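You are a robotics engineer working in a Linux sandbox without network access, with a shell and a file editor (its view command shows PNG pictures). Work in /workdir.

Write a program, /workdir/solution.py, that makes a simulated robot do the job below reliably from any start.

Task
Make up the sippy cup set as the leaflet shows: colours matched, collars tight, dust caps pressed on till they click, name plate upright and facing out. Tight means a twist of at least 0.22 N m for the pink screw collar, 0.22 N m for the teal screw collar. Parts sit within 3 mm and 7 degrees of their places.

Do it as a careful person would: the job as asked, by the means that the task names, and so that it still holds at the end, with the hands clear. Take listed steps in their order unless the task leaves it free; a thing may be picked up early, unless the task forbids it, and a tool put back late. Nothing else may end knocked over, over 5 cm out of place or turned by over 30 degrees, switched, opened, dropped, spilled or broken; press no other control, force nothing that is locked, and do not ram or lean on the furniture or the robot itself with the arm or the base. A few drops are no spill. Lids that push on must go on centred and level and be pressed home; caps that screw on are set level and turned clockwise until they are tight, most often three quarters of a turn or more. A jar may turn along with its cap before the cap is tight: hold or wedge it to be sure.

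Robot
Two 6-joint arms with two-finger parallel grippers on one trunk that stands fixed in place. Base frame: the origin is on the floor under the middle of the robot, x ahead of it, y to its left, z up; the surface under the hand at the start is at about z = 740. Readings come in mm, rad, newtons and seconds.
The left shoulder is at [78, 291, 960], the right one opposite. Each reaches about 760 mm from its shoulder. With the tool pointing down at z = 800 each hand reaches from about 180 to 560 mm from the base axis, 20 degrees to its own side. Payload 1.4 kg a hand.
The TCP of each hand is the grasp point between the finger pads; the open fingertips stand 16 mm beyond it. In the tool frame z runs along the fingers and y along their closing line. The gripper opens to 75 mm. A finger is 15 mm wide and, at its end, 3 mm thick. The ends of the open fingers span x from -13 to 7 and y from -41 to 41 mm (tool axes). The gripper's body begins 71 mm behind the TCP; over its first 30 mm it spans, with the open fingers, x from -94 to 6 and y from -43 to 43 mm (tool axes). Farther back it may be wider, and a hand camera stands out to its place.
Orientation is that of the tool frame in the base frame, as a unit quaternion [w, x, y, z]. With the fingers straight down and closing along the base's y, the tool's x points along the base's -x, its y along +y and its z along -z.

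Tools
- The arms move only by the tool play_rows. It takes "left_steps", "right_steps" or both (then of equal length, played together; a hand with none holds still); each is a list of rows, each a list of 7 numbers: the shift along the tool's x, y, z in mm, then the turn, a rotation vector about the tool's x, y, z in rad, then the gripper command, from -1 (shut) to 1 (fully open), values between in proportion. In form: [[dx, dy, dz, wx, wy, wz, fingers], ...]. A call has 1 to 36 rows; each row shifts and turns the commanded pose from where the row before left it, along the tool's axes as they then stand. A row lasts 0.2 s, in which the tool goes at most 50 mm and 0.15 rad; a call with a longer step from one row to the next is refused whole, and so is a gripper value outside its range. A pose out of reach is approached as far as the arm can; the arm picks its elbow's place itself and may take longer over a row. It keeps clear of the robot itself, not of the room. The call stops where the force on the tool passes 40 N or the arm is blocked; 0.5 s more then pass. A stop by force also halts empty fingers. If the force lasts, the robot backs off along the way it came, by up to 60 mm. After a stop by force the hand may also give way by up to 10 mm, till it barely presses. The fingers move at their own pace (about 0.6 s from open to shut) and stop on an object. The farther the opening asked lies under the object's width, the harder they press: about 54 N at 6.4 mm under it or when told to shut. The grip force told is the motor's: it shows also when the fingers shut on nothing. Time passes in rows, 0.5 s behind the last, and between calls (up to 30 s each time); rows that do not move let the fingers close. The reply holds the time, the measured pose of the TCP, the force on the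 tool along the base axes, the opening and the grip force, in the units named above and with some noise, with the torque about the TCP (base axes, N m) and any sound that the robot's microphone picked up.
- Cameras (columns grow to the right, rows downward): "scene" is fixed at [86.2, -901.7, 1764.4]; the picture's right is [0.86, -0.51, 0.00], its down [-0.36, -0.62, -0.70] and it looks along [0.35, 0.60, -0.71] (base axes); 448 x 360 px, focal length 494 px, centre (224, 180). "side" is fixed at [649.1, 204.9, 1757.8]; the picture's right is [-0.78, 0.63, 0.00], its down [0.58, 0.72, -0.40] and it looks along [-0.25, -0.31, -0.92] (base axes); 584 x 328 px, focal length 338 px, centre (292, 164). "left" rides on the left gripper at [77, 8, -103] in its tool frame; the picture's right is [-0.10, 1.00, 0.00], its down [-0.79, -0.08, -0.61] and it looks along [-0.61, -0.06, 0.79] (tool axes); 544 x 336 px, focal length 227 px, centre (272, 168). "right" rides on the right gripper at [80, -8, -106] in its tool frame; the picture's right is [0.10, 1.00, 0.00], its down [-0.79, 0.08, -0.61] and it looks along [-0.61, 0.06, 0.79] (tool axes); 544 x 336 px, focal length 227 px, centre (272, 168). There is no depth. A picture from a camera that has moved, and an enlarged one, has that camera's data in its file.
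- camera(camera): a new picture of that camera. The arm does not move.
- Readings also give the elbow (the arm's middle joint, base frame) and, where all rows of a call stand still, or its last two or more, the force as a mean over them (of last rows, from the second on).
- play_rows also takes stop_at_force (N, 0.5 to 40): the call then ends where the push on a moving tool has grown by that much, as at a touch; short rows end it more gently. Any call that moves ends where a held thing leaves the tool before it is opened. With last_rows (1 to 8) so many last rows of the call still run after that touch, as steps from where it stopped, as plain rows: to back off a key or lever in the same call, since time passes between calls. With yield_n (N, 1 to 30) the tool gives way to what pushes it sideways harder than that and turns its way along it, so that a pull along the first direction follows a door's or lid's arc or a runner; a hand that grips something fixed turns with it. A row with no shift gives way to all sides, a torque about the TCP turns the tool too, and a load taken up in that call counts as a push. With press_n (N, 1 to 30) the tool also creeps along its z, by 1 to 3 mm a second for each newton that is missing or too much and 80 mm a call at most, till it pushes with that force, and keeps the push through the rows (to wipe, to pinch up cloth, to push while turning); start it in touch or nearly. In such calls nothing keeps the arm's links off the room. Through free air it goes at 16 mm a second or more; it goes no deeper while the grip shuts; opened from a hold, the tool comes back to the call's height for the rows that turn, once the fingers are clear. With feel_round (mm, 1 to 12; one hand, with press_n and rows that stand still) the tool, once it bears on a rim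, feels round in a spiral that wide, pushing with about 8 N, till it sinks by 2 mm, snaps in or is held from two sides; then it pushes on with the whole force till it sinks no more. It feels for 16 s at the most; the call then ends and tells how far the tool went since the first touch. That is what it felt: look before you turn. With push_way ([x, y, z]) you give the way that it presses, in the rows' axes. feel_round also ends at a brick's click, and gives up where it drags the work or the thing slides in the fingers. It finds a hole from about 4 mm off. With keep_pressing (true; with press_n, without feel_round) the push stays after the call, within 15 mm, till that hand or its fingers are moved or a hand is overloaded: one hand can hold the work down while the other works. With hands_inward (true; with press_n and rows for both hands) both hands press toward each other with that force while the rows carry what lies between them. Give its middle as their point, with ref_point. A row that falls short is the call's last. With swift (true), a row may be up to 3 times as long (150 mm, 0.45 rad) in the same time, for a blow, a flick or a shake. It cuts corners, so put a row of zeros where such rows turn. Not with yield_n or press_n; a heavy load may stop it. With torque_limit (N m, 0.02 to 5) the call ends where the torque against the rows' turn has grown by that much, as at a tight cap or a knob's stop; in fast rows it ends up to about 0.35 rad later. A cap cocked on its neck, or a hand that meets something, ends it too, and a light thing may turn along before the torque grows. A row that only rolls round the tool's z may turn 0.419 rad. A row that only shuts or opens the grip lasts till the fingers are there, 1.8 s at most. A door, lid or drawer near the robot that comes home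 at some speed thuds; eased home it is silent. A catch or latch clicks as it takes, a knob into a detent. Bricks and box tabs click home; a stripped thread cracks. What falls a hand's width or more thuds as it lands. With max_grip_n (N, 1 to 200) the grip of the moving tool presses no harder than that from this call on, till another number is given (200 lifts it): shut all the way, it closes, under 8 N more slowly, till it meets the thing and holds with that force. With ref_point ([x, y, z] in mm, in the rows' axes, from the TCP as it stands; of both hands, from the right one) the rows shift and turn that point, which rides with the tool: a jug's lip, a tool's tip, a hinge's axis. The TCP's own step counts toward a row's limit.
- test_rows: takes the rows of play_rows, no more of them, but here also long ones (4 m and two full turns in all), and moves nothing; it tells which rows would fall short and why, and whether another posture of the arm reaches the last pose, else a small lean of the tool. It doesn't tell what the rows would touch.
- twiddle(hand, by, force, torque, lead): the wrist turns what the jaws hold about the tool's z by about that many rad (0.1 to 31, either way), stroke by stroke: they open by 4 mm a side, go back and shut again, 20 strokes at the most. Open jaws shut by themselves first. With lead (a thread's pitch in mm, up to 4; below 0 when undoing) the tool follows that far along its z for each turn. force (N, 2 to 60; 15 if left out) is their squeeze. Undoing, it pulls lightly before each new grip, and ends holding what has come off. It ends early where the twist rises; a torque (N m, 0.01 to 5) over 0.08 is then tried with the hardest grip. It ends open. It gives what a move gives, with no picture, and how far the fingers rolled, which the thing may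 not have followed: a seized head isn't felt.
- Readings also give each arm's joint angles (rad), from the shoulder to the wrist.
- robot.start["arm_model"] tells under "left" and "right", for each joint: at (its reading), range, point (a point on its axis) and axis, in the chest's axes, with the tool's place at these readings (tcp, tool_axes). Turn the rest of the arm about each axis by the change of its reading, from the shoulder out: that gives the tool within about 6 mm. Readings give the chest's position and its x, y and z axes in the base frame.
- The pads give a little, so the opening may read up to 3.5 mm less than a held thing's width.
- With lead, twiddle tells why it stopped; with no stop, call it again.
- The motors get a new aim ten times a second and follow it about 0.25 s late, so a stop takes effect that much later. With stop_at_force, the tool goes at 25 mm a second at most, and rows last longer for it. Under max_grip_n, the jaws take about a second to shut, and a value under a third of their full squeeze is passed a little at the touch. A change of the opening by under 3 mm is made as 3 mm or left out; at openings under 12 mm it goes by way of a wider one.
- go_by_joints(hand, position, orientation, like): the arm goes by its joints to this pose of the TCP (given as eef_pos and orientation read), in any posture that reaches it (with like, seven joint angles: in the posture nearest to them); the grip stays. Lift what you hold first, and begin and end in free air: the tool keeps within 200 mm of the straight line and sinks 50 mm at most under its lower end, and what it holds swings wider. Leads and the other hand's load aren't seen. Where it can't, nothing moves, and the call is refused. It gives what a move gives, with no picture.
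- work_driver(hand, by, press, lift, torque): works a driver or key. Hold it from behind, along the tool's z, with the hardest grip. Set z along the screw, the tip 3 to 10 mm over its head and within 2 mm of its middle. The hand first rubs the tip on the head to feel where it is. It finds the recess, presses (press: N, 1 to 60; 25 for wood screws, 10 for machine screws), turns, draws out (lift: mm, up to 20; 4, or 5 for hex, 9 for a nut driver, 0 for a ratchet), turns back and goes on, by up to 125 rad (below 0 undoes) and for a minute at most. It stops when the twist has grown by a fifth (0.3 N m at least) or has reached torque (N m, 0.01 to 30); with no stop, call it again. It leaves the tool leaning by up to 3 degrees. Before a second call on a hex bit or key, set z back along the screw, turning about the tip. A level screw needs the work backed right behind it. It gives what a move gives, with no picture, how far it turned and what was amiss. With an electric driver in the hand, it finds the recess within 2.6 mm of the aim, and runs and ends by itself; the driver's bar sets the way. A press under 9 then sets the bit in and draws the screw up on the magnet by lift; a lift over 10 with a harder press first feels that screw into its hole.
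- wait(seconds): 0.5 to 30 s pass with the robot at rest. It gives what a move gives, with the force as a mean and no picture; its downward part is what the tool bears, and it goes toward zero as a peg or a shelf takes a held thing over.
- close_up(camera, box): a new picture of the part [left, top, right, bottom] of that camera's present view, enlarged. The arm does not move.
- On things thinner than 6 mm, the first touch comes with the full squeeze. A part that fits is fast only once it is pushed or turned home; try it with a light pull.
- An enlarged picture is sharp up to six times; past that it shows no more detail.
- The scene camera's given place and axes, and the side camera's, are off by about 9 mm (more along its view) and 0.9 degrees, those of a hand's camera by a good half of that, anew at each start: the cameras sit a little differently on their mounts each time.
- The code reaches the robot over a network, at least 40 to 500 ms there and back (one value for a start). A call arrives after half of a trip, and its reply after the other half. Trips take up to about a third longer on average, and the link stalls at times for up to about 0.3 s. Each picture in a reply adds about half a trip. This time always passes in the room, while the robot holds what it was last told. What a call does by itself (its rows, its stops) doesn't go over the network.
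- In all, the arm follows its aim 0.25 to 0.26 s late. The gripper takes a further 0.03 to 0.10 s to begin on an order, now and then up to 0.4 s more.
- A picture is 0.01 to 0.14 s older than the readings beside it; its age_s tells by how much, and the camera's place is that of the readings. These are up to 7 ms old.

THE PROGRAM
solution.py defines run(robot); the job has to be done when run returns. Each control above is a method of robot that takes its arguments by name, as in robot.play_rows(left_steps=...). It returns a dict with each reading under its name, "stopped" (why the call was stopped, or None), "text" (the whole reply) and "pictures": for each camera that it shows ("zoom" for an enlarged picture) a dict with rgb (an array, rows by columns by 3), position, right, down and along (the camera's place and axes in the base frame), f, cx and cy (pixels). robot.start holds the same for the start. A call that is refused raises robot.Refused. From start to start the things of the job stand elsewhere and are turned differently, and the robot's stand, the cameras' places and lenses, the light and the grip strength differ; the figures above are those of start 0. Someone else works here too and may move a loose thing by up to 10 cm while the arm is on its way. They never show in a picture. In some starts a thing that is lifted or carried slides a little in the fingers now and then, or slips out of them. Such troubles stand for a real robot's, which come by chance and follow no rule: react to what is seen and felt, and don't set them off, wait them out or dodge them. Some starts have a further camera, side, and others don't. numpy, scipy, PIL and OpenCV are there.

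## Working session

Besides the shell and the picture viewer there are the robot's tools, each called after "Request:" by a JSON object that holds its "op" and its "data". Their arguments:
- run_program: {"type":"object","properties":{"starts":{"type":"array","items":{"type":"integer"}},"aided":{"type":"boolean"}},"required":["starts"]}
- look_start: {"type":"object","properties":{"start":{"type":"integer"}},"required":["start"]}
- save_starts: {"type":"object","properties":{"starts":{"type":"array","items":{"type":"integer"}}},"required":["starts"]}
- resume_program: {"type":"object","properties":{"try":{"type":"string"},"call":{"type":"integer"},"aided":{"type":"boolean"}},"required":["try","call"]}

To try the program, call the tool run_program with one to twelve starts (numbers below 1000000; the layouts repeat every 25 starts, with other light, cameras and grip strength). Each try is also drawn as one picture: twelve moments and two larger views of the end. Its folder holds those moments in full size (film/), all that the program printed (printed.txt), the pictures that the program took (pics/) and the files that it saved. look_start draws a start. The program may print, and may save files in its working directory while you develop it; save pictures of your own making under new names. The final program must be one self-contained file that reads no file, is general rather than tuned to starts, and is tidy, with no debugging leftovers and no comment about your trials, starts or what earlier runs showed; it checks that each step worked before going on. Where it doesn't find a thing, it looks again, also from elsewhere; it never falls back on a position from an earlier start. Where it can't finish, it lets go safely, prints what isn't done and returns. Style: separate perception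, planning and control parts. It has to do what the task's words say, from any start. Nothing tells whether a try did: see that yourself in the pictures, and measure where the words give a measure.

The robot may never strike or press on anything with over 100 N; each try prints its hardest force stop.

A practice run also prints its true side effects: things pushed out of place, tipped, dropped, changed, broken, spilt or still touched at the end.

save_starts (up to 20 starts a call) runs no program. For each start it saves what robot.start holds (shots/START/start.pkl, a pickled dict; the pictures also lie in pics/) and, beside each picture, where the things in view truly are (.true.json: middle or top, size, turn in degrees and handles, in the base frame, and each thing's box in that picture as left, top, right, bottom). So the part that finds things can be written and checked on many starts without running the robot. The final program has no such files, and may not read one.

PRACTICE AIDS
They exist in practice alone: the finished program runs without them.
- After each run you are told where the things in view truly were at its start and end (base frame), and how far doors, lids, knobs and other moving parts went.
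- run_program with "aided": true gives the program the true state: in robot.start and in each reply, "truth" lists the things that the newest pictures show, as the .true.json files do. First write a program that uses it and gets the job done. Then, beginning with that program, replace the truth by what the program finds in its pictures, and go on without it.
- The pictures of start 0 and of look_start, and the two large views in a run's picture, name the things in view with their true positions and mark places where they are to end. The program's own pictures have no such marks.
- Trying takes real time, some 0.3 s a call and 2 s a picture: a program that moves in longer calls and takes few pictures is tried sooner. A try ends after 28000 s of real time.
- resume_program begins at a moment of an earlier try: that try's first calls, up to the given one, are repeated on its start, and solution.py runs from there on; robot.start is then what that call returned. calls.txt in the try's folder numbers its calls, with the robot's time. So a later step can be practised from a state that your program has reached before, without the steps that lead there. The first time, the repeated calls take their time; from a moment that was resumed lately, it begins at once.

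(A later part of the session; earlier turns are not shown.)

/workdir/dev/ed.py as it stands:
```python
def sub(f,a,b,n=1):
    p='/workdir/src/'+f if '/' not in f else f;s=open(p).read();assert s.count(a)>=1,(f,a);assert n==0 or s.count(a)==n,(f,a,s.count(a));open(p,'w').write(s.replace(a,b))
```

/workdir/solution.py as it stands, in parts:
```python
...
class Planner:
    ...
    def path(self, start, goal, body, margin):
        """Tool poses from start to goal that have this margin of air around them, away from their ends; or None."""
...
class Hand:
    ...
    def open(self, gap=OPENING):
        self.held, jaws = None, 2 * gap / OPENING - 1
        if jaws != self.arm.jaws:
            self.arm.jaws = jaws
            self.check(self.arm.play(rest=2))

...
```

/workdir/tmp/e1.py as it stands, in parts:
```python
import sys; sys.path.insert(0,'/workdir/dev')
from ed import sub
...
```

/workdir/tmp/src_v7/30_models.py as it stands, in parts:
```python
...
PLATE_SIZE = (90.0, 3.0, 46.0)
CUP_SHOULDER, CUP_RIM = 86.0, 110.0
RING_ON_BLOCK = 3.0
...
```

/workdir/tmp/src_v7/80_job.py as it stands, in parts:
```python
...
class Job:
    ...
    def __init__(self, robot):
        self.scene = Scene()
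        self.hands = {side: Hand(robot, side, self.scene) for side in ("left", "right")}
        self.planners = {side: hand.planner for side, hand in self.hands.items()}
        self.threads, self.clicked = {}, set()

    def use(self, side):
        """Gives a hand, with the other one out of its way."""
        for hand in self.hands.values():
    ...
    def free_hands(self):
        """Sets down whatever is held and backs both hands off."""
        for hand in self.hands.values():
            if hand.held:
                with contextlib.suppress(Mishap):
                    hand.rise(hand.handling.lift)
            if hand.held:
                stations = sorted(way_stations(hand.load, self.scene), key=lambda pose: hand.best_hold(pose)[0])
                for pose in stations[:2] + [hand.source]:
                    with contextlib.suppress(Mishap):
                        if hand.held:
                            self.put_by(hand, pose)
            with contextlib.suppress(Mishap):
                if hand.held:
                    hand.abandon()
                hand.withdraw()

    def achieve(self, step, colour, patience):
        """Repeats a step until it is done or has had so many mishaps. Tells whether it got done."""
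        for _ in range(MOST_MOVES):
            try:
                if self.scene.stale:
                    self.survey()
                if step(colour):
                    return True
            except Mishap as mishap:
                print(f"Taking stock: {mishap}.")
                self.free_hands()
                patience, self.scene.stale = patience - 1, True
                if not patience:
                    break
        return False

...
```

```bash
cd /workdir; cat src/40_vision.py
```

```text
# ======================================================================
# Perception: pictures, and fitting a shape's edges to them.
# ======================================================================

def ramp(value, low, high):
    return np.clip((value - low) / (high - low), 0, 1)


def white_balance(rgb):
    """Gains that make the commonest pale colour of a picture, which is the table's, a neutral grey."""
    logs = np.log(np.asarray(rgb, float)[::3, ::3, :3].reshape(-1, 3) + 4)
    logs = logs[logs.mean(1) > np.median(logs.mean(1))]
    casts, cast = logs - logs.mean(1, keepdims=True), np.zeros(3)
    for width in (0.15, 0.1, 0.06, 0.04, 0.03):
        weight = np.exp(-np.sum((casts - cast) ** 2, axis=1) / width ** 2) + 1e-9
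        cast = weight @ casts / weight.sum()
    return np.exp(-cast)


def likeness(rgb, colour):
    logs = np.log(rgb + 6)
    red, blue, light = logs[..., 0] - logs[..., 1], logs[..., 2] - logs[..., 1], logs.mean(-1)
    if colour in ("black", "white"):
        plain = ramp(np.hypot(red, blue), 0.2, 0.12)
        dark = ramp(np.percentile(light, 85) - light, 0.45, 0.7)
        if colour == "black":
            return plain * dark
        table = plain * (1 - dark)
        around = cv2.blur(table * light, (61, 61)) / (cv2.blur(table, (61, 61)) + 1e-6)
        return table * ramp(light - around - 2 * blue, 0.06, 0.2)
    if colour == "cream":
        return ramp(red - blue, 0.02, 0.045) * ramp(red - blue, 0.19, 0.14) * ramp(np.abs(red - 0.02), 0.07, 0.05)
    bluish = blue / (np.abs(red) + 0.03)
    rosy = ramp(bluish, -0.45, -0.1) * ramp(bluish, 0.8, 0.65)
    minty = ramp(np.abs(bluish), 0.75, 0.5)
    return ramp(light, 2.9, 3.3) * {
        "pink": ramp(red, 0.42, 0.55) * rosy,
        "pale pink": ramp(red, 0.09, 0.16) * ramp(red, 0.55, 0.42) * rosy,
        "teal": ramp(-red, 0.42, 0.55) * minty,
        "pale teal": ramp(-red, 0.09, 0.16) * ramp(-red, 0.55, 0.42) * minty,
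        "purple": ramp(red, 0.12, 0.22) * ramp(bluish, -0.5, -0.2) * ramp(rgb[..., 0], 160, 125),
        "wood": ramp(red, 0.06, 0.12) * ramp(-blue, 0.16, 0.26),
    }[colour]


class View:
    """A picture with the pose of its camera (columns: right, down, along)."""

    def __init__(self, picture, pose=None, balance=1.0):
        self.rgb = (np.asarray(picture["rgb"])[..., :3] * balance).astype(np.float32)
        self.f = float(picture["f"])
        self.centre = np.array([picture["cx"], picture["cy"]]) - 0.5
        self.size = np.array(self.rgb.shape[1::-1])
        if pose is None:
            axes = np.c_[picture["right"], picture["down"], picture["along"]]
            pose = frame(picture["position"], Rotation.from_matrix(axes).as_matrix())
        self.pose = pose
        self.blocked, self.mount = np.zeros(self.rgb.shape[:2], bool), None
        self.smooth = cv2.GaussianBlur(self.rgb, (0, 0), 0.7)
        self.maps = {}

    @property
    def eye(self):
        return self.pose[:3, 3]

    def project(self, P):
        C = (np.asarray(P, float) - self.eye) @ self.pose[:3, :3]
        depth = np.maximum(C[..., 2:], 1.0)
        return self.centre + self.f * C[..., :2] / depth, depth[..., 0]

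    def ray(self, uv):
        xy = (np.asarray(uv, float) - self.centre) / self.f
        return np.concatenate([xy, np.ones_like(xy[..., :1])], -1) @ self.pose[:3, :3].T

    def on_level(self, uv, z):
        ray = self.ray(uv)
        return self.eye + ray * ((z - self.eye[2]) / np.minimum(ray[..., 2:], -1e-3))

    def contains(self, uv, margin=2):
        return np.all((uv >= margin) & (uv <= self.size - 1 - margin), axis=-1)

    def shows(self, P):
        """Which points are in the picture and not behind the fingers."""
        uv, depth = self.project(P)
        px = np.clip(np.round(uv), 0, self.size - 1).astype(int)
        behind = self.blocked[px[..., 1], px[..., 0]]
        if self.mount is not None:
            behind &= apply(self.mount @ inv(self.pose), P)[..., 0] < FINGER_FRONT
        return self.contains(uv) & (depth > 20) & ~behind

    def sees(self, P, things):
        """Which points are shown and not behind any of these things."""
        seen = self.shows(P)
        for thing in things:
            if seen.any():
                seen[seen] = ~thing.hides(P[seen], self.eye)
        return seen

    def block_gripper(self, mount, gap):
        """Marks the pixels that the gripper covers; mount is the camera's pose in the tool frame."""
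        covered = np.zeros(self.rgb.shape[:2], np.uint8)
        for piece in gripper_pieces(gap):
            corners = self.project(apply(self.pose @ inv(mount), piece))[0]
            cv2.fillConvexPoly(covered, cv2.convexHull(np.round(corners).astype(np.int32)), 1)
        self.blocked, self.mount = cv2.dilate(covered, np.ones((5, 5), np.uint8)) > 0, mount

    def grain(self, blur):
        """The direction of nearby edges at each pixel, as the cosine and sine of twice their normal's angle."""
        if blur not in self.maps:
            gx, gy = (cv2.Sobel(self.smooth, -1, *axis) / 8 for axis in ((1, 0), (0, 1)))
            xx, xy, yy = (np.mean(v, axis=-1) for v in (gx * gx, gx * gy, gy * gy))
            field = np.dstack([xx - yy, 2 * xy]) / (xx + yy + 3.0 ** 2)[..., None]
            self.maps[blur] = cv2.GaussianBlur(field, (0, 0), blur) * np.float32(np.hypot(1, blur / 1.2))
        return self.maps[blur]

    def tint(self, colour):
        """How much each pixel looks like a colour, from 0 to 1."""
        if colour not in self.maps:
            self.maps[colour] = likeness(self.smooth, colour).astype(np.float32)
        return self.maps[colour]

    def sample(self, image, uv):
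        flat = uv.reshape(len(uv), -1, 2).astype(np.float32)
        values = cv2.remap(image, flat[..., 0], flat[..., 1], cv2.INTER_LINEAR, borderMode=cv2.BORDER_REPLICATE)
        return values.reshape(uv.shape[:-1] + image.shape[2:])

    def across(self, P, T):
        """Pixels of edge points, their normals there, and the pixels moved along these per mm of each point."""
        uv, depth = self.project(P)
        tangent = unit(self.project(P + 0.2 * T)[0] - uv)
        normal = np.c_[-tangent[:, 1], tangent[:, 0]]
        inward = -np.einsum("ij,ij->i", normal, uv - self.centre)
        slope = np.c_[self.f * normal, inward] / depth[:, None] @ self.pose[:3, :3].T
        return uv, normal, slope

    def profiles(self, uv, normal, reach, width):
        """Colours along each normal from -reach to reach, averaged along the edge."""
        tangent = np.c_[normal[:, 1], -normal[:, 0]]
        out = np.arange(-reach, reach + 1)[None, :, None, None] * normal[:, None, None]
        side = np.arange(-width, width + 1)[None, None, :, None] * tangent[:, None, None]
        return self.sample(self.smooth, uv[:, None, None] + out + side).mean(2)


class Sighting:
    """Edge points of a shape in one view, each with the likeliest places of a picture edge beside it."""

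    PEAKS = 4

    def __init__(self, view, P, T, reach, lines=False):
        self.view, self.lines = view, lines
        self.uv, self.normal, _ = view.across(P, T)
        if lines:
            grey = view.profiles(self.uv, self.normal, reach + 3, 3).mean(-1)
            response = grey[:, 2:-2] - (grey[:, :-4] + grey[:, 4:]) / 2
            response *= 3 * (np.abs(grey[:, :-4] - grey[:, 4:]) < 8)
        else:
            colours = view.profiles(self.uv, self.normal, reach + 2, 1)
            step = colours[:, 2:] - colours[:, :-2]
            grey = step.mean(-1, keepdims=True)
            response = np.sqrt(grey[..., 0] ** 2 + 4 * np.mean((step - grey) ** 2, axis=-1))
        left, middle, right = response[:, :-2], response[:, 1:-1], response[:, 2:]
        peak = np.where((middle > left) & (middle >= right), middle, 0)
        offset = np.arange(-reach, reach + 1) + (right - left) / (2 * np.maximum(2 * middle - left - right, 1e-6))
        offset = np.clip(offset, -reach - 1, reach + 1)
        peak *= view.contains(self.uv[:, None] + offset[..., None] * self.normal[:, None], 1)
        best = np.argsort(-peak, axis=1)[:, :self.PEAKS]
        self.offsets = np.take_along_axis(offset, best, 1)
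        peak = np.maximum(np.take_along_axis(peak, best, 1), 0)
        self.strengths = peak ** 2 / (peak ** 2 + 8.0 ** 2) * np.sqrt(peak / (peak[:, :1] + 1e-6))

    def match(self, P, T, tolerance):
        """For the points as they now lie: miss in pixels, its weight, and its slope."""
        uv, _, slope = self.view.across(P, T)
        miss = self.offsets - np.einsum("ij,ij->i", uv - self.uv, self.normal)[:, None]
        merit = self.strengths / (1 + (miss / tolerance) ** 2) ** 2
        rows, best = np.arange(len(P)), merit.argmax(1)
        return miss[rows, best], merit[rows, best], slope


class Thing:
    """A thing of some kind at a pose.

    The doubt is the covariance of a step about its pivot, or None where the pose counts as exact.
    """

    def __init__(self, name, kind, pose=None, doubt=None, colour=None):
        self.name, self.kind, self.shape, self.colour = name, kind, SHAPES[kind], colour
        self.pose, self.doubt, self.pivot = pose, doubt, self.shape.middle

    def at(self, pose, doubt=None):
        other = copy.copy(self)
        other.pose, other.doubt = pose, doubt
        return other

    def after(self, step):
        """The pose after a step about the pivot."""
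        return nudged(self.hub, step) @ frame(-self.pivot)

    @property
    def hub(self):
        return self.pose @ frame(self.pivot)

    @property
    def middle(self):
        return apply(self.pose, self.shape.middle)

    @property
    def skin(self):
        return apply(self.pose, self.shape.skin)

    def distance(self, P):
        return self.shape.distance(apply(inv(self.pose), P))

    def hides(self, P, eye):
        back = inv(self.pose)
        return self.shape.hides(apply(back, P), apply(back, eye))

    def pixel_size(self, view):
        """How many mm a pixel of the view covers on this thing."""
        return (self.distance(view.eye[None])[0] + min(self.shape.radius / 2, 40)) / view.f

    def outline(self, view, others=(), pixels=7, lines=False):
        """Points and tangents of the edges (or lines) that the view shows of this thing."""
        spacing = GRID if lines else pixels * self.pixel_size(view)
        P, T = self.shape.lines if lines else self.shape.edges(apply(inv(self.pose), view.eye), spacing)
        P, T = apply(self.pose, P), T @ self.pose[:3, :3].T
        apart = np.linalg.norm(view.project(P + spacing * T)[0] - view.project(P)[0], axis=1)
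        share = np.minimum(apart / (0.6 * pixels), 1)
        if lines:
            share *= np.abs(np.sum(view.across(P, T)[2] * np.cross(T, UP), axis=1)) * GRID > pixels
        seen = np.diff(np.floor(np.cumsum(share) + 0.5), prepend=0) > 0
        seen[seen] = view.sees(P[seen], [other for other in others if other.name != self.name])
        return P[seen], T[seen]


class Group:
    """The shape of things that move as one, in the frame of the first. Rings, which sit loosely, give no edges."""

    lines = None

    def __init__(self, things):
        first = things[0]
        self.members = [thing.at(inv(first.pose) @ thing.pose) for thing in things]
        self.sparse, self.middle, self.radius = first.shape.sparse, first.shape.middle, first.shape.radius

    def distance(self, P):
        return np.min([member.distance(P) for member in self.members], axis=0)

    def hides(self, P, eye):
        return np.any([member.hides(P, eye) for member in self.members], axis=0)

    def edges(self, eye, spacing):
        strokes = []
        for member in self.members:
            if member.kind != "ring":
                P, T = member.shape.edges(apply(inv(member.pose), eye), spacing)
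                strokes.append((apply(member.pose, P), T @ member.pose[:3, :3].T))
        P, T = joined(strokes)
        seen = ~self.hides(P, eye)
        return P[seen], T[seen]


def grouped(things):
    """The first of these things, with the shape of them all."""
    whole = copy.copy(things[0])
    if len(things) > 1:
        whole.shape = Group(things)
    return whole


def spread(shift, turn):
    """A pose covariance from standard deviations of the shift (mm) and the turn (degrees)."""
    return np.diag(np.r_[np.ones(3) * shift, np.ones(3) * turn * DEG] ** 2)


# A fit of the first quality is no chance likeness; one of the second leaves no room for a clearly better one.
BELIEVABLE, PLAIN_FIT = 0.24, 0.55


class Fit:
    """Moves things, and the camera if it is in doubt, until their edges lie on those of the pictures.

    With a camera_doubt, all the views were taken from one place. The priors name where a thing's hub
    or the camera is expected, if not where it starts.
    """

    def __init__(self, views, things, others=(), camera_doubt=None, priors=()):
        self.views, self.things, self.others = views, things, list(others)
        self.loose = [t for t in things if t.doubt is not None]
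        self.moves_camera, priors = camera_doubt is not None, dict(priors)
        self.priors = [(priors.get(t.name, t.hub), np.linalg.inv(t.doubt)) for t in self.loose]
        if self.moves_camera:
            self.priors.append((priors.get("camera", views[0].pose), np.linalg.inv(camera_doubt)))

    def poses(self):
        return [t.hub for t in self.loose] + [self.views[0].pose] * self.moves_camera

    def run(self, reach, finest=0.0):
        """Looks for edges up to reach mm away, then ever nearer, down to a pixel or two."""
        pixel = min(t.pixel_size(v) for t in self.things for v in self.views)
        while True:
            sightings = self.sight(reach)
            for _ in range(4):
                self.step(sightings, reach / 3)
            if reach < max(2.5 * pixel, finest):
                return self
            reach /= 2.2

    def sight(self, reach):
        sightings = []
        for view, thing in itertools.product(self.views, self.things):
            pixel, back = thing.pixel_size(view), inv(thing.pose)
            ruled = thing.shape.lines is not None and reach < GRID / 3
            for lines in (False, True)[:1 + ruled]:
                P, T = thing.outline(view, self.others, lines=lines)
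                if len(P):
                    sighting = Sighting(view, P, T, int(np.clip(reach / pixel, 3, 40)), lines)
                    sightings.append((thing, sighting, apply(back, P), T @ back[:3, :3].T, pixel))
        return sightings

    def step(self, sightings, tolerance):
        size = 6 * len(self.priors)
        normal, pull = np.zeros((size, size)), np.zeros(size)
        self.support, self.tally = 0.0, {t.name: np.zeros(2) for t in self.things}
        for thing, sighting, P, T, pixel in sightings:
            P, T = apply(thing.pose, P), T @ thing.pose[:3, :3].T
            width = max(tolerance / pixel, 0.9)
            miss, merit, slope = sighting.match(P, T, width)
            self.support += merit.sum()
            if not sighting.lines:
                self.tally[thing.name] += merit.sum(), len(merit)
            J = np.zeros((len(P), size))
            if thing.doubt is not None:
                k = 6 * self.loose.index(thing)
                J[:, k:k + 6] = np.c_[slope, np.cross(P - thing.hub[:3, 3], slope)]
            if self.moves_camera:
                J[:, -6:] = -np.c_[slope, np.cross(P - sighting.view.eye, slope)]
            weight = merit / width
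            normal += J.T @ (J * weight[:, None])
            pull += J.T @ (weight * miss)
        self.strain = 0.0
        for i, (pose, (prior, firmness)) in enumerate(zip(self.poses(), self.priors)):
            k, back = slice(6 * i, 6 * i + 6), difference(prior, pose)
            normal[k, k] += firmness
            pull[k] += firmness @ back
            self.strain += back @ firmness @ back
        self.covariance = np.linalg.inv(normal)
        steps = (self.covariance @ pull).reshape(-1, 6)
        for thing, step in zip(self.loose, steps):
            thing.pose = thing.after(step)
        if self.moves_camera:
            pose = nudged(self.views[0].pose, steps[-1])
            for view in self.views:
                view.pose = pose

    def quality(self, thing):
        """The share of the thing's edge points that found their edge."""
        found, sought = self.tally[thing.name]
        return found / (sought + 8)

    def doubt(self, thing=None):
        """What doubt is left about a thing, or else about the camera."""
        k = 6 * (len(self.loose) if thing is None else self.loose.index(thing))
        return self.covariance[k:k + 6, k:k + 6]


def edge_scores(view, P, T, moved, blur):
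    """For each set of moved points (n, points, 3), how many of them lie on edges that run their way."""
    normal = view.across(P, T)[1]
    twice = np.c_[normal[:, 0] ** 2 - normal[:, 1] ** 2, 2 * normal[:, 0] * normal[:, 1]]
    uv = view.project(moved)[0]
    return (np.minimum(np.sum(view.sample(view.grain(blur), uv) * twice, -1), 1) * view.contains(uv)).sum(1)


def stepped(P, steps, pivot):
    """Points after each of many steps about a pivot."""
    return (P - pivot) @ Rotation.from_rotvec(-steps[:, 3:]).as_matrix() + pivot + steps[:, None, :3]


def draws(doubt, count):
    """Steps spread as the doubt says, the first of them none at all."""
    steps = np.random.default_rng(0).multivariate_normal(np.zeros(6), doubt, count, check_valid="ignore")
    steps[0] = 0
    return steps
```

```bash
cd /workdir; cat src/44_calibration.py src/46_finding.py
```

```text
# ======================================================================
# Perception: where a hand truly is, given what its motors read.
# ======================================================================

class Calibration:
    """Learns the gap between an arm's readings and the truth from located pictures.

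    The gap is a sum of geometric faults (joint offsets, link lengths, the seats of the arm and of
    the camera) and of a rest that is alike only in like postures.
    """

    MEMORY = 70
    REST = spread(1.3, 0.25)
    NOISE = spread(0.3, 0.07)

    def __init__(self, linkage, told_mount):
        self.linkage, self.told_mount, self.mount = linkage, told_mount, told_mount
        self.sights, self.solver, self.true_linkage = [], None, copy.copy(linkage)

    @property
    def is_learned(self):
        return len(self.sights) > 8

    def faults(self, reading):
        """The posture, the camera as read, and the camera's step for one standard deviation of each fault."""
        q = self.linkage.inverse(reading[None])
        camera = reading @ self.told_mount
        links = [T[0] for T in self.linkage.links(q)]

        def shift(way, size):
            return np.r_[way, 0, 0, 0] * size

        def turn(axis, point, degrees):
            return np.r_[np.cross(axis, camera[:3, 3] - point), axis] * degrees * DEG

        faults = [shift(way, size) for way, size in zip(np.eye(3), (15, 15, 4))]
        faults += [turn(way, self.linkage.base, 1.5) for way in np.eye(3)]
        faults += [f for way in camera[:3, :3].T for f in (shift(way, 6), turn(way, camera[:3, 3], 0.7))]
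        for T, axis, point, angle in zip(links, self.linkage.axes, self.linkage.points, q[0] - self.linkage.rest):
            hinge = turn(T[:3, :3] @ axis, apply(T, point), 1)
            faults += [2 * hinge, 0.8 * angle * hinge]
            faults += [f for way in T[:3, :3].T for f in (shift(way, 1.5), turn(way, apply(T, point), 0.3))]
        return q[0], camera, np.array(faults).T

    def kinship(self, q, faults, other_q, other_faults):
        apart = np.sum((q - other_q) ** 2)
        return faults @ other_faults.T + self.REST * (0.7 * np.exp(-apart / 0.3) + 0.3 * np.exp(-apart / 0.02))

    def learn(self, reading, camera, doubt):
        q, told, faults = self.faults(reading)
        self.sights.append((q, faults, difference(camera, told), 4 * doubt + self.NOISE))
        if len(self.sights) > self.MEMORY:
            del self.sights[self.MEMORY // 4]
        K = np.block([[self.kinship(*a[:2], *b[:2]) + a[3] * (a is b) for b in self.sights] for a in self.sights])
        self.solver = linalg.cho_factor(K)
        self.weights = linalg.cho_solve(self.solver, np.concatenate([s[2] for s in self.sights]))
        self.fit_offsets()

    def fit_offsets(self):
        """Sums the gap up in two offsets of the linkage, which is near enough for planning."""
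        readings = self.linkage.forward(np.array([sight[0] for sight in self.sights]))
        tools = [nudged(T @ self.told_mount, sight[2]) @ inv(self.mount) for T, sight in zip(readings, self.sights)]
        weights = np.repeat([1.0, 150.0], 3)
        slopes = [weights[:, None] * np.c_[lever(T[:3, 3]), linalg.block_diag(T[:3, :3], T[:3, :3])] for T in tools]
        gaps = [weights * difference(reading, tool) for reading, tool in zip(readings, tools)]
        slopes, gaps = np.vstack([*slopes, 0.15 * np.diag(np.tile(weights, 2))]), np.concatenate([*gaps, np.zeros(12)])
        steps = np.linalg.lstsq(slopes, gaps, rcond=None)[0].reshape(2, 6)
        self.true_linkage.base_offset, self.true_linkage.tool_offset = (nudged(np.eye(4), step) for step in steps)

    def camera(self, reading):
        """The camera's true pose at a reading, and its doubt."""
        q, told, faults = self.faults(reading)
        doubt = self.kinship(q, faults, q, faults) + self.NOISE
        if not self.sights:
            return told, doubt
        kin = np.hstack([self.kinship(q, faults, *s[:2]) for s in self.sights])
        return nudged(told, kin @ self.weights), doubt - kin @ linalg.cho_solve(self.solver, kin.T)

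    def tool(self, reading):
        return self.camera(reading)[0] @ inv(self.mount)

    def reading(self, tool):
        """What the motors read when the tool is truly at this pose."""
        reading = tool
        for _ in range(4):
            reading = tool @ inv(self.tool(reading)) @ reading
        return reading

    def fit_mount(self, views):
        """Finds the camera's true seat on the hand from the open fingers in its pictures."""
        views = [copy.copy(v) for v in views]
        fingers = Thing("fingers", "fingers", np.eye(4))
        for view in views:
            view.pose, view.mount, view.blocked = self.told_mount, None, np.zeros_like(view.blocked)
        P, T = fingers.outline(views[0])
        shifts = np.array(list(itertools.product(np.arange(-18, 19, 1.5), repeat=3)))
        uv = views[0].project(P - shifts[:, None])[0]
        light = cv2.GaussianBlur(np.percentile([np.log(v.rgb.mean(-1) + 15) for v in views], 75, axis=0), (0, 0), 1.2)
        slope = views[0].sample(np.dstack([cv2.Sobel(light, -1, 1, 0), cv2.Sobel(light, -1, 0, 1)]) / 8, uv)
        normal = views[0].across(P, T)[1]
        scores = np.sum(np.abs(np.sum(slope * normal, -1)) / (np.linalg.norm(slope, axis=-1) + 0.08), axis=1)
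        for view in views:
            view.pose = shifted(self.told_mount, shifts[np.argmax(scores - np.sum(shifts ** 2, 1) / 100)])
        Fit(views, [fingers], (), spread(6, 0.5) / len(views), {"camera": self.told_mount}).run(2.5)
        self.mount = views[0].pose


def locate_camera(view, board, others, doubt):
    """Fits a view's camera to the board, from several guesses if it is in much doubt. Gives the best fit."""
    prior = view.pose
    offset = lever(view.on_level(view.centre * [1, 0.5], BOARD_Z) - view.eye)
    blur = np.sqrt(np.trace((offset @ doubt @ offset.T)[:3, :3]))
    guesses = [prior]
    P, T = board.outline(view, others, 12)
    if blur > 5 and len(P):
        steps = draws(doubt, 2500)
        scores = edge_scores(view, P, T, stepped(P, -steps, view.eye), 3.0)
        guesses += [nudged(prior, steps[i]) for i in np.argsort(-scores)[:8]]
    fits = []
    for guess in guesses:
        view.pose = guess
        fit = Fit([view], [board], others, doubt, {"camera": prior}).run(np.clip(1.5 * blur, 4, 14))
        fits.append((fit, view.pose))
    fit, view.pose = max(fits, key=lambda entry: entry[0].support - entry[0].strain)
    return fit


def board_slide(view, prior, board, others, doubt, fit):
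    """The level motion that the board has made, if that explains a poor fit of it; otherwise None."""
    if fit.quality(board) > PLAIN_FIT:
        return None
    view, offset = copy.copy(view), lever(view.eye - board.middle)
    view.pose = prior
    loose = locate_camera(view, board, others, doubt + offset @ spread((7, 7, 0), (0, 0, 1)) @ offset.T)
    if loose.quality(board) < PLAIN_FIT or loose.support < 1.3 * fit.support + 5:
        return None
    spot = view.on_level(view.centre, BOARD_Z)
    motion = prior @ inv(view.pose)
    return shifted(turned(np.eye(4), UP * heading(motion), spot), (apply(motion, spot) - spot) * [1, 1, 0])


def guess_board(views):
    """The board's rough pose: where the table looks black from most views."""
    xs, ys = np.arange(150, 760, 5.0), np.arange(-800, 800, 5.0)
    P = np.stack(np.meshgrid(xs, ys, [BOARD_Z], indexing="ij"), -1)[:, :, 0]
    black, seen = np.zeros(P.shape[:2]), np.full(P.shape[:2], 0.5)
    for view in views:
        uv, shown = view.project(P)[0], view.shows(P)
        coloured = sum(view.tint(c) for c in ("wood", "pink", "teal", "pale pink", "pale teal"))
        black += shown * view.sample(2 * view.tint("black") - 1 + np.minimum(coloured, 1), uv)
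        seen += shown
    best = None
    for yaw in np.radians(np.arange(-135, -44, 1.5)):
        outline = np.zeros((161, 161), np.float32)
        corners = np.array([(-1, -1, 0), (1, -1, 0), (1, 1, 0), (-1, 1, 0)]) * BOARD_SIZE / 2 @ rot(UP * yaw).T
        cv2.fillConvexPoly(outline, np.round((corners[:, 1::-1] / 5 + 80) * 16).astype(np.int32), 1, shift=4)
        votes = cv2.filter2D((black / seen).astype(np.float32), -1, outline, borderType=cv2.BORDER_CONSTANT)
        if best is None or votes.max() > best[0]:
            best = votes.max(), P[np.unravel_index(votes.argmax(), votes.shape)], yaw
    return level_frame(*best[1], best[2])
# ======================================================================
# Perception: finding a thing in located pictures, however it lies.
# ======================================================================

# How each kind can come to rest: its tilt about its own x in degrees, and how many headings to try.
RESTS = {
    "stand": [(0, 72)],
    "block": [(0, 1)],
    "cup": [(0, 1), (70, 16), (90, 16), (180, 1)],
    "ring": [(0, 24), (35, 18), (62, 24), (180, 24)],
    "spout": [(0, 1), (22, 6), (50, 8), (120, 12)],
    "collar": [(0, 1), (18, 6), (90, 8), (162, 6), (180, 1)],
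    "cap": [(0, 1), (20, 6), (90, 8), (160, 6), (180, 1)],
    "plate": [(90, 24), (-90, 24)],
}
CELL = 6.0
CELLS = np.stack(np.meshgrid(np.arange(180, 800, CELL), np.arange(-720, 720, CELL), [0], indexing="ij"), -1)[:, :, 0]


def clearance(P, things, table=True, enough=50.0):
    """How far each point is from these things and the table, up to enough."""
    gaps = np.minimum(P[..., 2] - TABLE_Z, enough) if table else np.full(P.shape[:-1], float(enough))
    for thing in things:
        offset = P - thing.middle
        near = np.einsum("...i,...i", offset, offset) < (thing.shape.radius + enough) ** 2
        if near.any():
            gaps[near] = np.minimum(gaps[near], thing.distance(P[near]))
    return gaps


def colour_map(views, colour, z):
    """For each cell of the table, the share of views that show this colour at height z."""
    P = CELLS + [0, 0, z]
    votes, seen = np.zeros(P.shape[:2]), np.full(P.shape[:2], 0.6)
    for view in views:
        uv, depth = view.project(P)
        weight = view.shows(P) * (depth < 520)
        votes += weight * view.sample(view.tint(colour), uv)
        seen += weight
    return votes / seen


class Clutter:
    """The big cream things at the back of the table (the leaflet, baskets), as a wall that slopes away."""

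    RIM_HEIGHT, MARGIN = 85.0, 4.0

    def __init__(self, views):
        cream = (colour_map(views, "cream", BOARD_Z) > 0.4) & (CELLS[..., 0] > 350)
        labels = ndimage.label(ndimage.binary_opening(cream, np.ones((3, 3))))[0]
        zone = np.zeros(cream.shape, np.uint8)
        for label in range(1, labels.max() + 1):
            cells = np.argwhere(labels == label)[:, ::-1].astype(np.int32)
            if np.ptp(cells, axis=0).max() * CELL > 100:
                cv2.fillConvexPoly(zone, cv2.convexHull(cells), 1)
        zone = np.maximum.accumulate(zone, axis=0)
        zone[-1] = 1
        self.outside = (ndimage.distance_transform_edt(1 - zone) - ndimage.distance_transform_edt(zone)) * CELL

    def beside(self, P):
        cell = np.clip(np.round((P[..., :2] - CELLS[0, 0, :2]) / CELL), 0, np.array(CELLS.shape[:2]) - 1).astype(int)
        return self.outside[cell[..., 0], cell[..., 1]]

    def distance(self, P):
        return self.beside(P) - self.MARGIN + np.maximum(P[..., 2] - TABLE_Z - self.RIM_HEIGHT, 0) * 0.6


def hunches(thing, views, others, clutter, most=5):
    """Places where a patch of the thing's colour and size shows from most sides, the likeliest first."""
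    size = min(thing.shape.radius, 60) / CELL
    patches = []
    for z in TABLE_Z + np.array([10, 20] if thing.kind == "spout" else [12, 30, 55]):
        share = colour_map(views, thing.colour, z) ** 2 * (clearance(CELLS + [0, 0, z], others) > 2)
        around = cv2.GaussianBlur(share, (0, 0), size * 1.3)
        patches.append(cv2.GaussianBlur(share * (clutter.outside > 2 * CELL), (0, 0), size / 2) - around)
    patch = np.max(patches, axis=0)
    peaks = (patch == ndimage.maximum_filter(patch, 7)) & (patch > max(0.001, 0.05 * patch.max()))
    return CELLS[peaks][np.argsort(-patch[peaks])[:most]] + [0, 0, TABLE_Z + 30]


def best_views(views, place, others, most=4):
    """The views that show most of the room about a place, and from near."""
    P = place + np.array(list(itertools.product((-20, 0, 20), (-20, 0, 20), (-8, 12))))
    worth = np.array([v.sees(P, others).mean() ** 2 * v.f ** 0.5 / length(v.eye - place) for v in views])
    return [views[i] for i in np.argsort(-worth)[:most] if worth[i] > 0.15 * worth.max()]


def paint(thing, view):
    """Sample points of a thing, and the colour that they should have in this view."""
    P = thing.shape.sparse
    P = apply(thing.pose, P[P[:, 2] < CUP_SHOULDER - 8])
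    from_behind = thing.kind == "plate" and apply(inv(thing.pose), view.eye)[1] > 0
    return P, "wood" if from_behind else thing.colour


def colour_share(thing, views, others):
    right, seen = 0.0, 10.0
    for view in views:
        P, colour = paint(thing, view)
        P = P[view.sees(P, [other for other in others if other.name != thing.name])]
        if len(P):
            right, seen = right + view.sample(view.tint(colour), view.project(P)[0]).sum(), seen + len(P)
    return right / seen


def best_step(thing, steps, views, others=(), blur=2.0):
    """Of many small steps, the one that best lays a thing on the edges and on its colour: the score and the pose."""
    edges, colours, edge_count, colour_count = np.zeros(len(steps)), np.zeros(len(steps)), 3, 10
    pivot = thing.hub[:3, 3]
    for view in views:
        zoom = view.f / 230
        P, T = thing.outline(view, others, (7 + thing.shape.radius / 12) * zoom ** 0.7)
        if len(P):
            edges += edge_scores(view, P, T, stepped(P, steps, pivot), blur * zoom ** 0.7)
            edge_count += len(P)
        P, colour = paint(thing, view)
        P = P[:60][view.sees(P[:60], others)]
        if len(P):
            colours += view.sample(view.tint(colour), view.project(stepped(P, steps, pivot))[0]).sum(1)
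            colour_count += len(P)
    scores = edges / edge_count + 0.7 * colours / colour_count
    return scores.max(), thing.after(steps[scores.argmax()])


def settled(thing, doubt, views, others=(), reach=3.0):
    """Fits a thing that may be as far from its pose as the doubt says. Gives the fit's quality and the thing."""
    for share in (0.5, 0.25):
        thing = thing.at(best_step(thing, draws(doubt * share ** 2, 500), views, others, 1.5)[1], doubt)
    return Fit(views, [thing], others).run(reach).quality(thing), thing


def rough_pose(thing, tilt, count, place, levels, views):
    """The best pose near a place, on one of these levels, for one way that the thing can rest; and its score."""
    grid = np.arange(-24, 25, 4.0) * (3.5 if thing.kind == "stand" else 1.5 if thing.shape.radius > 50 else 1)
    steps = np.array(list(itertools.product(grid, grid, np.subtract(levels, TABLE_Z), [0], [0], [0])))
    trials = []
    for yaw in np.arange(count if thing.kind != "ring" or tilt % 180 else count // 2) * 2 * np.pi / count:
        R = rot(UP * yaw) @ rot([tilt * DEG, 0, 0])
        foot = np.r_[(place - R @ thing.shape.middle)[:2], TABLE_Z - (thing.shape.skin @ R[2]).min()]
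        trials.append(best_step(thing.at(frame(foot, R)), steps, views))
    return max(trials, key=lambda r: r[0])


def stood(thing, others):
    """The thing with its doubt, and set exactly level where it plainly stands on a level."""
    if lean(thing.pose) < 7 * DEG and thing.kind not in ("ring", "plate"):
        for level in (TABLE_Z, BOARD_Z):
            pose = turned(thing.pose, rotvec(rot_between(thing.pose[:3, 2], UP)), thing.middle)
            if abs(pose[2, 3] - level) < 3:
                pose[2, 3] = level
                gap = clearance(thing.at(pose).skin, [o for o in others if o.kind == "board"]).min()
                if abs(gap) < 0.5:
                    return thing.at(pose, spread((2.5, 2.5, 0.1), (0.05, 0.05, 2)))
    return thing.at(thing.pose, spread(2, 3))


def judge(thing, views, others, reach, turn):
    """Fits a thing from a rough pose, or from an exact one if reach is 0. Gives how believable the fit is, and it."""
    if reach:
        thing = stood(settled(thing, spread(reach, turn), views, others, reach * 0.6)[1], others)
    quality = Fit(views, [thing], others).run(2).quality(thing)
    if any(other.kind == thing.kind and length(other.middle - thing.middle) < 20 for other in others):
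        return 0.0, thing
    hover = max(clearance(thing.skin, others).min(), TABLE_Z - thing.skin[:, 2].min())
    plain = 0.3 if thing.kind in ("spout", "plate") else 0.6
    usual = 1.0 if lean(thing.pose) < 35 * DEG else 0.8
    return usual * quality * min(1, colour_share(thing, views, others) / plain) * ramp(hover, 14, 3), thing


def candidates(thing, views, others, places):
    """Believable poses of a thing near these places, with their scores, the best first."""
    rough = []
    for place in places:
        near, levels = best_views(views, place, others), [TABLE_Z, BOARD_Z]
        levels += [t.pose[2, 3] + STAND_SIZE[2] for t in others if t.kind == "stand" and t.distance(place[None]) < 20]
        for tilt, count in RESTS[thing.kind] if near else ():
            score, pose = rough_pose(thing, tilt, count, place, levels, near)
            rough.append((score * (1.2 if tilt < 30 else 1), pose, near))
    rough = sorted(rough, key=lambda r: -r[0])[:8]
    reach, turn = {"stand": (12, 3), "block": (6, 3)}.get(thing.kind, (6, 12))
    return sorted((judge(thing.at(pose), near, others, reach, turn) for _, pose, near in rough), key=lambda r: -r[0])
```

```bash
cd /workdir; grep -n "Refused" src/*.py; python3 -c "import numpy as np, scipy.linalg as l; print(np.__version__, np.linalg.LinAlgError.__mro__, l.LinAlgError.__mro__)"; grep -l Traceback runs/02[2-7]*/printed.txt; cat dev/x_dbg.py | head -60; cat dev/ev.sh; ls runs/027_start164; head -c 600 runs/027_start164/calls.txt; wc -l runs/027*/calls.txt | tail -13
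```

```text
2.3.5 (<class 'numpy.linalg.LinAlgError'>, <class 'ValueError'>, <class 'Exception'>, <class 'BaseException'>, <class 'object'>) (<class 'numpy.linalg.LinAlgError'>, <class 'ValueError'>, <class 'Exception'>, <class 'BaseException'>, <class 'object'>)
import pickle,time,traceback,os,sys
np.set_printoptions(precision=1,suppress=True,linewidth=200,legacy="1.25")
LOGF=open('log.txt','w');PICS=[];CALLS=[0];TRUTH={};Q={}
def log(*a): print('[%d]'%CALLS[0],*a,file=LOGF,flush=True)
class Spy:
    def __init__(s,r): s.r=r;s.start=r.start;s.Refused=r.Refused
    def __getattr__(s,n):
        f=getattr(s.r,n)
        def g(**k):
            CALLS[0]+=1;o=f(**k)
            for t in o.get('truth') or []: TRUTH[t['name']+(str(round(t['centre'][1]/60)) if 'spout' in t['name'] or 'block' in t['name'] else '')]=t
            if n not in('camera','close_up'):
                sd='left' if 'left_steps' in k else 'right';Q['clock']=o['clock']
                extra=[l for l in o['text'].split('\n') if l and not l.startswith(('clock','left_','right_','chest','truth','left joints','right joints'))]
                log('   ',n,sd[0],len(k.get(sd+'_steps',[])),{a:b for a,b in k.items() if 'steps' not in a} or '',np.array(o[sd+'_eef_pos']),'F',np.array(o[sd+'_contact_force']),'M',o[sd+'_moment'],'gap',o[sd+'_finger_gap'],o[sd+'_grip_force'],o['stopped'] or '',' '.join(extra)[:400])
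            return o
        return g
def _draw(im,view,P,col):
    for u in view.project(P)[0]:
        if abs(u).max()<5000: cv2.circle(im,(int(u[0]*16),int(u[1]*16)),14,col,-1,cv2.LINE_AA,4)
def snap(view,things,others,label):
    im=np.clip(view.rgb,0,255).astype('u1')
    for t,c in zip(things,((255,255,0),(255,0,0),(0,255,0),(0,255,0))):
        if t: _draw(im,view,t.outline(view,others,9)[0],c)
    cv2.putText(im,'%d %s'%(CALLS[0],label),(4,16),0,.5,(0,255,255),1);os.makedirs('dbg',exist_ok=True);cv2.imwrite('dbg/%04d.jpg'%CALLS[0],im[:,:,::-1])
def D(A,B): return difference(A,B)*[1,1,1,57.3,57.3,57.3]
def pack(v): return (cv2.imencode('.png',np.clip(v.rgb,0,255).astype('u1'))[1],v.f,v.centre,v.pose)
def things_of(sc): return [(t.name,t.kind,t.pose,t.doubt,t.colour) for t in sc.others()]
_track=track
def track(thing,steps,views,*a):
    p=thing.pose;r=_track(thing,steps,views,*a);Q['stand' if len(views)==1 else 'target']=(round(r[0],2),D(thing.pose,p));return r
_th=track_held
def track_held(*a):
    r=_th(*a);Q['held']=round(r[0],2);return r
_cu=Eye.close_up
def close_up(self,view,P):
    z=_cu(self,view,P);Q['views']=[z,view];return z
Eye.close_up=close_up
_look=Eye.look
def look(self,target=None,held=None,steps=(),spot=None):
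    t0=self.tool;p0=target and target.pose;h0=held and held.pose;before=things_of(self.scene)
    for k in('stand','target','held'): Q.pop(k,None)
    ok=_look(self,target,held,steps,spot);views=Q['views'];load=held and held.at(self.tool@held.pose)
    s=Q.get('stand');t=Q.get('target')
    log('look',self.arm.side[0],'' if ok else 'FAIL','dtool',D(self.tool,t0)[:3],*(('|',target.name,t[0],t[1],target.pose[:3,3]) if t else ()),*(('| stand',s[0],s[1][[0,1,5]]) if s else ()),*(('| held',Q['held'],D(held.pose,h0)) if held else ()))
    snap(views[0],[target,load],self.scene.others()+([load] if load else []),'%s %s'%(target and target.name,t and t[0]))
    PICS.append(dict(call=CALLS[0],views=[pack(v) for v in views],mount=self.calibration.mount,gap=self.arm.gap,target=target and target.name,held=held and (held.name,held.kind,held.pose,held.colour,h0,held.doubt),things=things_of(self.scene),before=before,p0=p0))
    return ok
Eye.look=look
def _wrap(cls,name,fmt):
    f=cls[name] if isinstance(cls,dict) else getattr(cls,name)
    def g(*a,**k):
        log('>',name,fmt(*a))
        try: return f(*a,**k)
        except Mishap as e: log('! ',name,e);raise
    if isinstance(cls,dict): cls[name]=g
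    else: setattr(cls,name,g)
_wrap(Hand,'approach',lambda s,t,g:(s.side,t.name,g.family,t.pose[:3,3],round(lean(t.pose)/DEG)))
_wrap(Hand,'line_up',lambda s,a,seat,h,w:(h,w))
_wrap(Hand,'lower',lambda s,a,seat,h,*f:(h,f,'miss',D(shifted(a.pose@seat,UP*h),s.load.pose)))
#!/bin/bash
# ev.sh RUNNO : events of all starts of a run
for d in /workdir/runs/$1*; do echo "== $(basename $d)"; grep -E '^\[[0-9]+\] (DONE|FAILED|MISHAP|look.*FAIL|sits.*False|T |! .*stopped)' $d/log.txt | sed 's/  */ /g; s/ clock.*//' | awk '{ if ($2=="DONE") printf "%s%s.%s ", $1, substr($3,1,4), substr($4,1,1); else printf "\n   %s\n", substr($0,1,'${W:-150}') }' | grep -v '^$'; done
calls.txt
dbg
film
film.png
log.txt
looks.pkl
pics
printed.txt
solution.py
start.pkl
state_1025.pkl
state_1126.pkl
state_1212.pkl
state_1216.pkl
state_1235.pkl
state_143.pkl
state_179.pkl
state_229.pkl
state_247.pkl
state_366.pkl
state_415.pkl
state_503.pkl
state_709.pkl
state_929.pkl
state_947.pkl
state_972.pkl
survey_1052.pkl
survey_26.pkl
survey_272.pkl
1 4.0 s play_rows
2 6.1 s play_rows
3 6.4 s camera
4 9.2 s play_rows
5 9.6 s camera
6 13.8 s play_rows
7 14.1 s camera
8 17.4 s play_rows
9 17.7 s camera
10 20.6 s play_rows
11 20.9 s camera
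12 25.3 s play_rows
13 25.6 s camera
14 29.0 s play_rows
15 31.9 s play_rows
16 32.3 s camera
17 35.2 s play_rows
18 35.5 s camera
19 39.8 s play_rows
20 40.1 s camera
21 43.4 s play_rows
22 43.8 s camera
23 46.8 s play_rows
24 47.1 s camera
25 51.4 s play_rows
26 51.7 s camera
27 84.7 s play_rows
28 90.5 s play_rows
29 90.8 s camera
30 91.5 s close_up
31 94.0 s play_rows
32 95.2 s play_rows
33 95.5 s came  1079 runs/027_start150/calls.txt
  1253 runs/027_start152/calls.txt
  1260 runs/027_start153/calls.txt
  1282 runs/027_start154/calls.txt
  1325 runs/027_start155/calls.txt
  1299 runs/027_start156/calls.txt
  1086 runs/027_start157/calls.txt
   890 runs/027_start158/calls.txt
  1433 runs/027_start159/calls.txt
  1022 runs/027_start160/calls.txt
  1202 runs/027_start161/calls.txt
  1236 runs/027_start164/calls.txt
 14367 total
```

```bash
cd /workdir; cat > tmp/e2.py <<'EOF'
import sys; sys.path.insert(0,'/workdir/dev')
from ed import sub
sub('80_job.py','''        self.threads, self.clicked = {}, set()
''','''        self.threads, self.clicked = {}, set()
        # A fit that has nothing to go on raises a ValueError.
        self.mishaps = Mishap, robot.Refused, ValueError
''')
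sub('80_job.py','contextlib.suppress(Mishap)','contextlib.suppress(*self.mishaps)',0)
sub('80_job.py','except Mishap as mishap:','except self.mishaps as mishap:')
EOF
python3 tmp/e2.py; sed -n 60,140p dev/x_dbg.py; python3 dev/build.py 99; awk 'length>120' solution.py; python3 - <<'EOF'
import ast,re,collections
s=open('/workdir/solution.py').read();t=ast.parse(s)
names=collections.Counter(re.findall(r'[A-Za-z_]\w*',s))
for n in ast.walk(t):
    if isinstance(n,(ast.FunctionDef,ast.ClassDef)) and names[n.name]<2: print('unused',n.name)
    if isinstance(n,ast.Name) and isinstance(n.ctx,ast.Store) and names[n.id]<2: print('unused',n.id)
    if isinstance(n,ast.Attribute) and isinstance(n.ctx,ast.Store) and names[n.attr]<2: print('unused attr',n.attr)
    if isinstance(n,ast.FunctionDef):
        used={m.id for m in ast.walk(n) if isinstance(m,ast.Name) and isinstance(m.ctx,ast.Load)}
        for a in n.args.args:
            if a.arg not in used and a.arg!='self': print('unused arg',n.name,a.arg)
        for m in ast.walk(n):
            if isinstance(m,ast.Name) and isinstance(m.ctx,ast.Store) and m.id not in used and m.id!='_': print('unused local',n.name,m.id)
EOF
```

```text
_wrap(Hand,'lower',lambda s,a,seat,h,*f:(h,f,'miss',D(shifted(a.pose@seat,UP*h),s.load.pose)))
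_wrap(Hand,'set_down',lambda s,a,seat:(a.name,(a.pose@seat)[:3,3]))
_wrap(Hand,'peck',lambda *a:'')
_wrap(Hand,'withdraw',lambda s:s.side if s.grasp else '-')
_wrap(Hand,'travel',lambda s,T,*a:(s.side,T[:3,3]))
_wrap(Job,'survey',lambda s:'')
_wrap(Job,'inspect',lambda s,t,*a:t.name)
_wrap(globals(),'screw',lambda h,c,g,a,t:(c.name,g.family,round(a/DEG),round(t.angle/DEG)))
_wrap(globals(),'swivel',lambda h,c,g,a:(c.name,g.family,round(a/DEG)))
_wrap(globals(),'press_on',lambda h,c,g:(c.name,g.family))
_note=Thread.note
def note(self,step,twist):
    _note(self,step,twist);log('twist',round(self.angle/DEG),'%.2f'%twist,'run %.2f'%np.median(self.running),'snug'*bool(self.snug),'TIGHT'*bool(self.tight))
Thread.note=note
_sits=sits
def sits(t,p):
    r=_sits(t,p)
    if length((t.pose-p)[:3,3])<40: log('sits',t.name,r,D(t.pose,p))
    return r
_find=Scene.find
def find(self,thing,views):
    was=self.things.get(thing.name);was=was and was.pose;_find(self,thing,views);t=self.things.get(thing.name)
    if was is None or t is None or length((was-t.pose)[:3,3])>3: log('find',thing.name,t and t.pose[:3,3],t and round(lean(t.pose)/DEG),'was',None if was is None else was[:3,3])
Scene.find=find
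_mb=Scene.move_board
def move_board(self,m):
    log('MISHAP(no) board slid',D(m@self.things['board'].pose,self.things['board'].pose));_mb(self,m)
Scene.move_board=move_board
_hs=has_strayed
def has_strayed(t,*a):
    r=_hs(t,*a)
    if r: log('MISHAP(no) strayed',t.name)
    return r
_stock=Scene.take_stock
def take_stock(self,views):
    pickle.dump(([(*pack(v),v.mount) for v in views],things_of(self),self.riders,self.clutter.outside),open('survey_%d.pkl'%CALLS[0],'wb'));_stock(self,views)
Scene.take_stock=take_stock
_ach=Job.achieve
def achieve(self,step,*a):
    nm=(step.args[0] if hasattr(step,'args') else step.__name__)+' '+a[0]
    if SKIP:
        if SKIP[0]==nm: SKIP.pop()
        return True
    log('STEP',nm);r=_ach(self,step,*a);log('DONE' if r else 'FAILED',nm,'clock',Q.get('clock'));save_state(self,nm);return r
Job.achieve=achieve;SKIP=[]
_fh=Job.free_hands
def free_hands(self):
    e=sys.exc_info()[1]
    if e: log('MISHAP',e)
    _fh(self)
Job.free_hands=free_hands
def save_state(job,tag):
    S=dict(things=things_of(job.scene),riders=job.scene.riders,clutter=job.scene.clutter.outside,call=CALLS[0],hands={},tag=tag)
    for s,h in job.hands.items():
        c=h.eye.calibration;S['hands'][s]=dict(balance=h.eye.balance,told=c.told_mount,mount=c.mount,sights=c.sights,solver=c.solver,weights=getattr(c,'weights',None),fix=h.eye.fix,aim=h.arm.aim,sag=h.arm.sag,jaws=h.arm.jaws,parked=h.parked)
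    pickle.dump(S,open('state_%d.pkl'%CALLS[0],'wb'))
def restore(job,S):
    job.scene.things={a[0]:Thing(*a) for a in S['things']};job.scene.clutter.outside=S['clutter'];job.scene.riders=S['riders'];job.scene.stale=False
    for s,h in job.hands.items():
        d=S['hands'][s];c=h.eye.calibration;h.eye.balance=d['balance'];c.told_mount=d['told'];c.mount=d['mount'];c.sights=d['sights'];c.solver=d['solver'];c.weights=d['weights'];h.eye.fix=d['fix'];h.arm.aim=d['aim'];h.arm.jaws=d['jaws'];h.arm.sag=d['sag'];h.parked=d['parked']
def load_state(robot,run,call):
    S=pickle.load(open(f'/workdir/runs/{run}/state_{call}.pkl','rb'));now=robot.start;robot.start=st=pickle.load(open(f'/workdir/runs/{run}/start.pkl','rb'));job=Job(robot);robot.start=now
    pickle.dump(st,open('start.pkl','wb'));restore(job,S);CALLS[0]=S['call'];SKIP.append(S['tag']);o=robot.wait(seconds=0.5)
    for h in job.hands.values(): h.arm.note(o)
    return job
_run=run
def main(robot): _run(robot)
def resume(robot,run,call):
    job=load_state(robot,run,call);print(job.make_up());job.clear_off()
def run(robot):
    robot=Spy(robot);t0=time.time()
    if 'arm_model' in robot.start: pickle.dump(robot.start,open('start.pkl','wb'))
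    try: main(robot)
    except Exception: log(traceback.format_exc());print(traceback.format_exc()[-600:])
    pickle.dump(PICS,open('looks.pkl','wb'));log('T',time.time()-t0,'cpu',time.process_time())
def tr(n):
    t=TRUTH.get(n);return t and (t['centre'],t['yaw'],t['tilt'])
2546 lines
unused arg edges eye
unused CUP_RIM
```

```bash
cd /workdir; python3 - <<'EOF'
import sys; sys.path.insert(0,'/workdir/dev')
from ed import sub
sub('30_models.py','CUP_SHOULDER, CUP_RIM = 86.0, 110.0','CUP_SHOULDER = 86.0')
EOF
grep -rn CUP_RIM src dev/x_dbg.py; python3 dev/build.py 99; cp -r src tmp/src_v8; cp solution.py tmp/solution_v8.py
tail -12 solution.py
```

```text
2546 lines
        for hand in self.hands.values():
            with contextlib.suppress(*self.mishaps):
                hand.park()


def run(robot):
    job = Job(robot)
    try:
        undone = job.make_up()
    finally:
        job.clear_off()
    print("Not done: " + "; ".join(undone) + "." if undone else "The sippy cup set is made up.")
```

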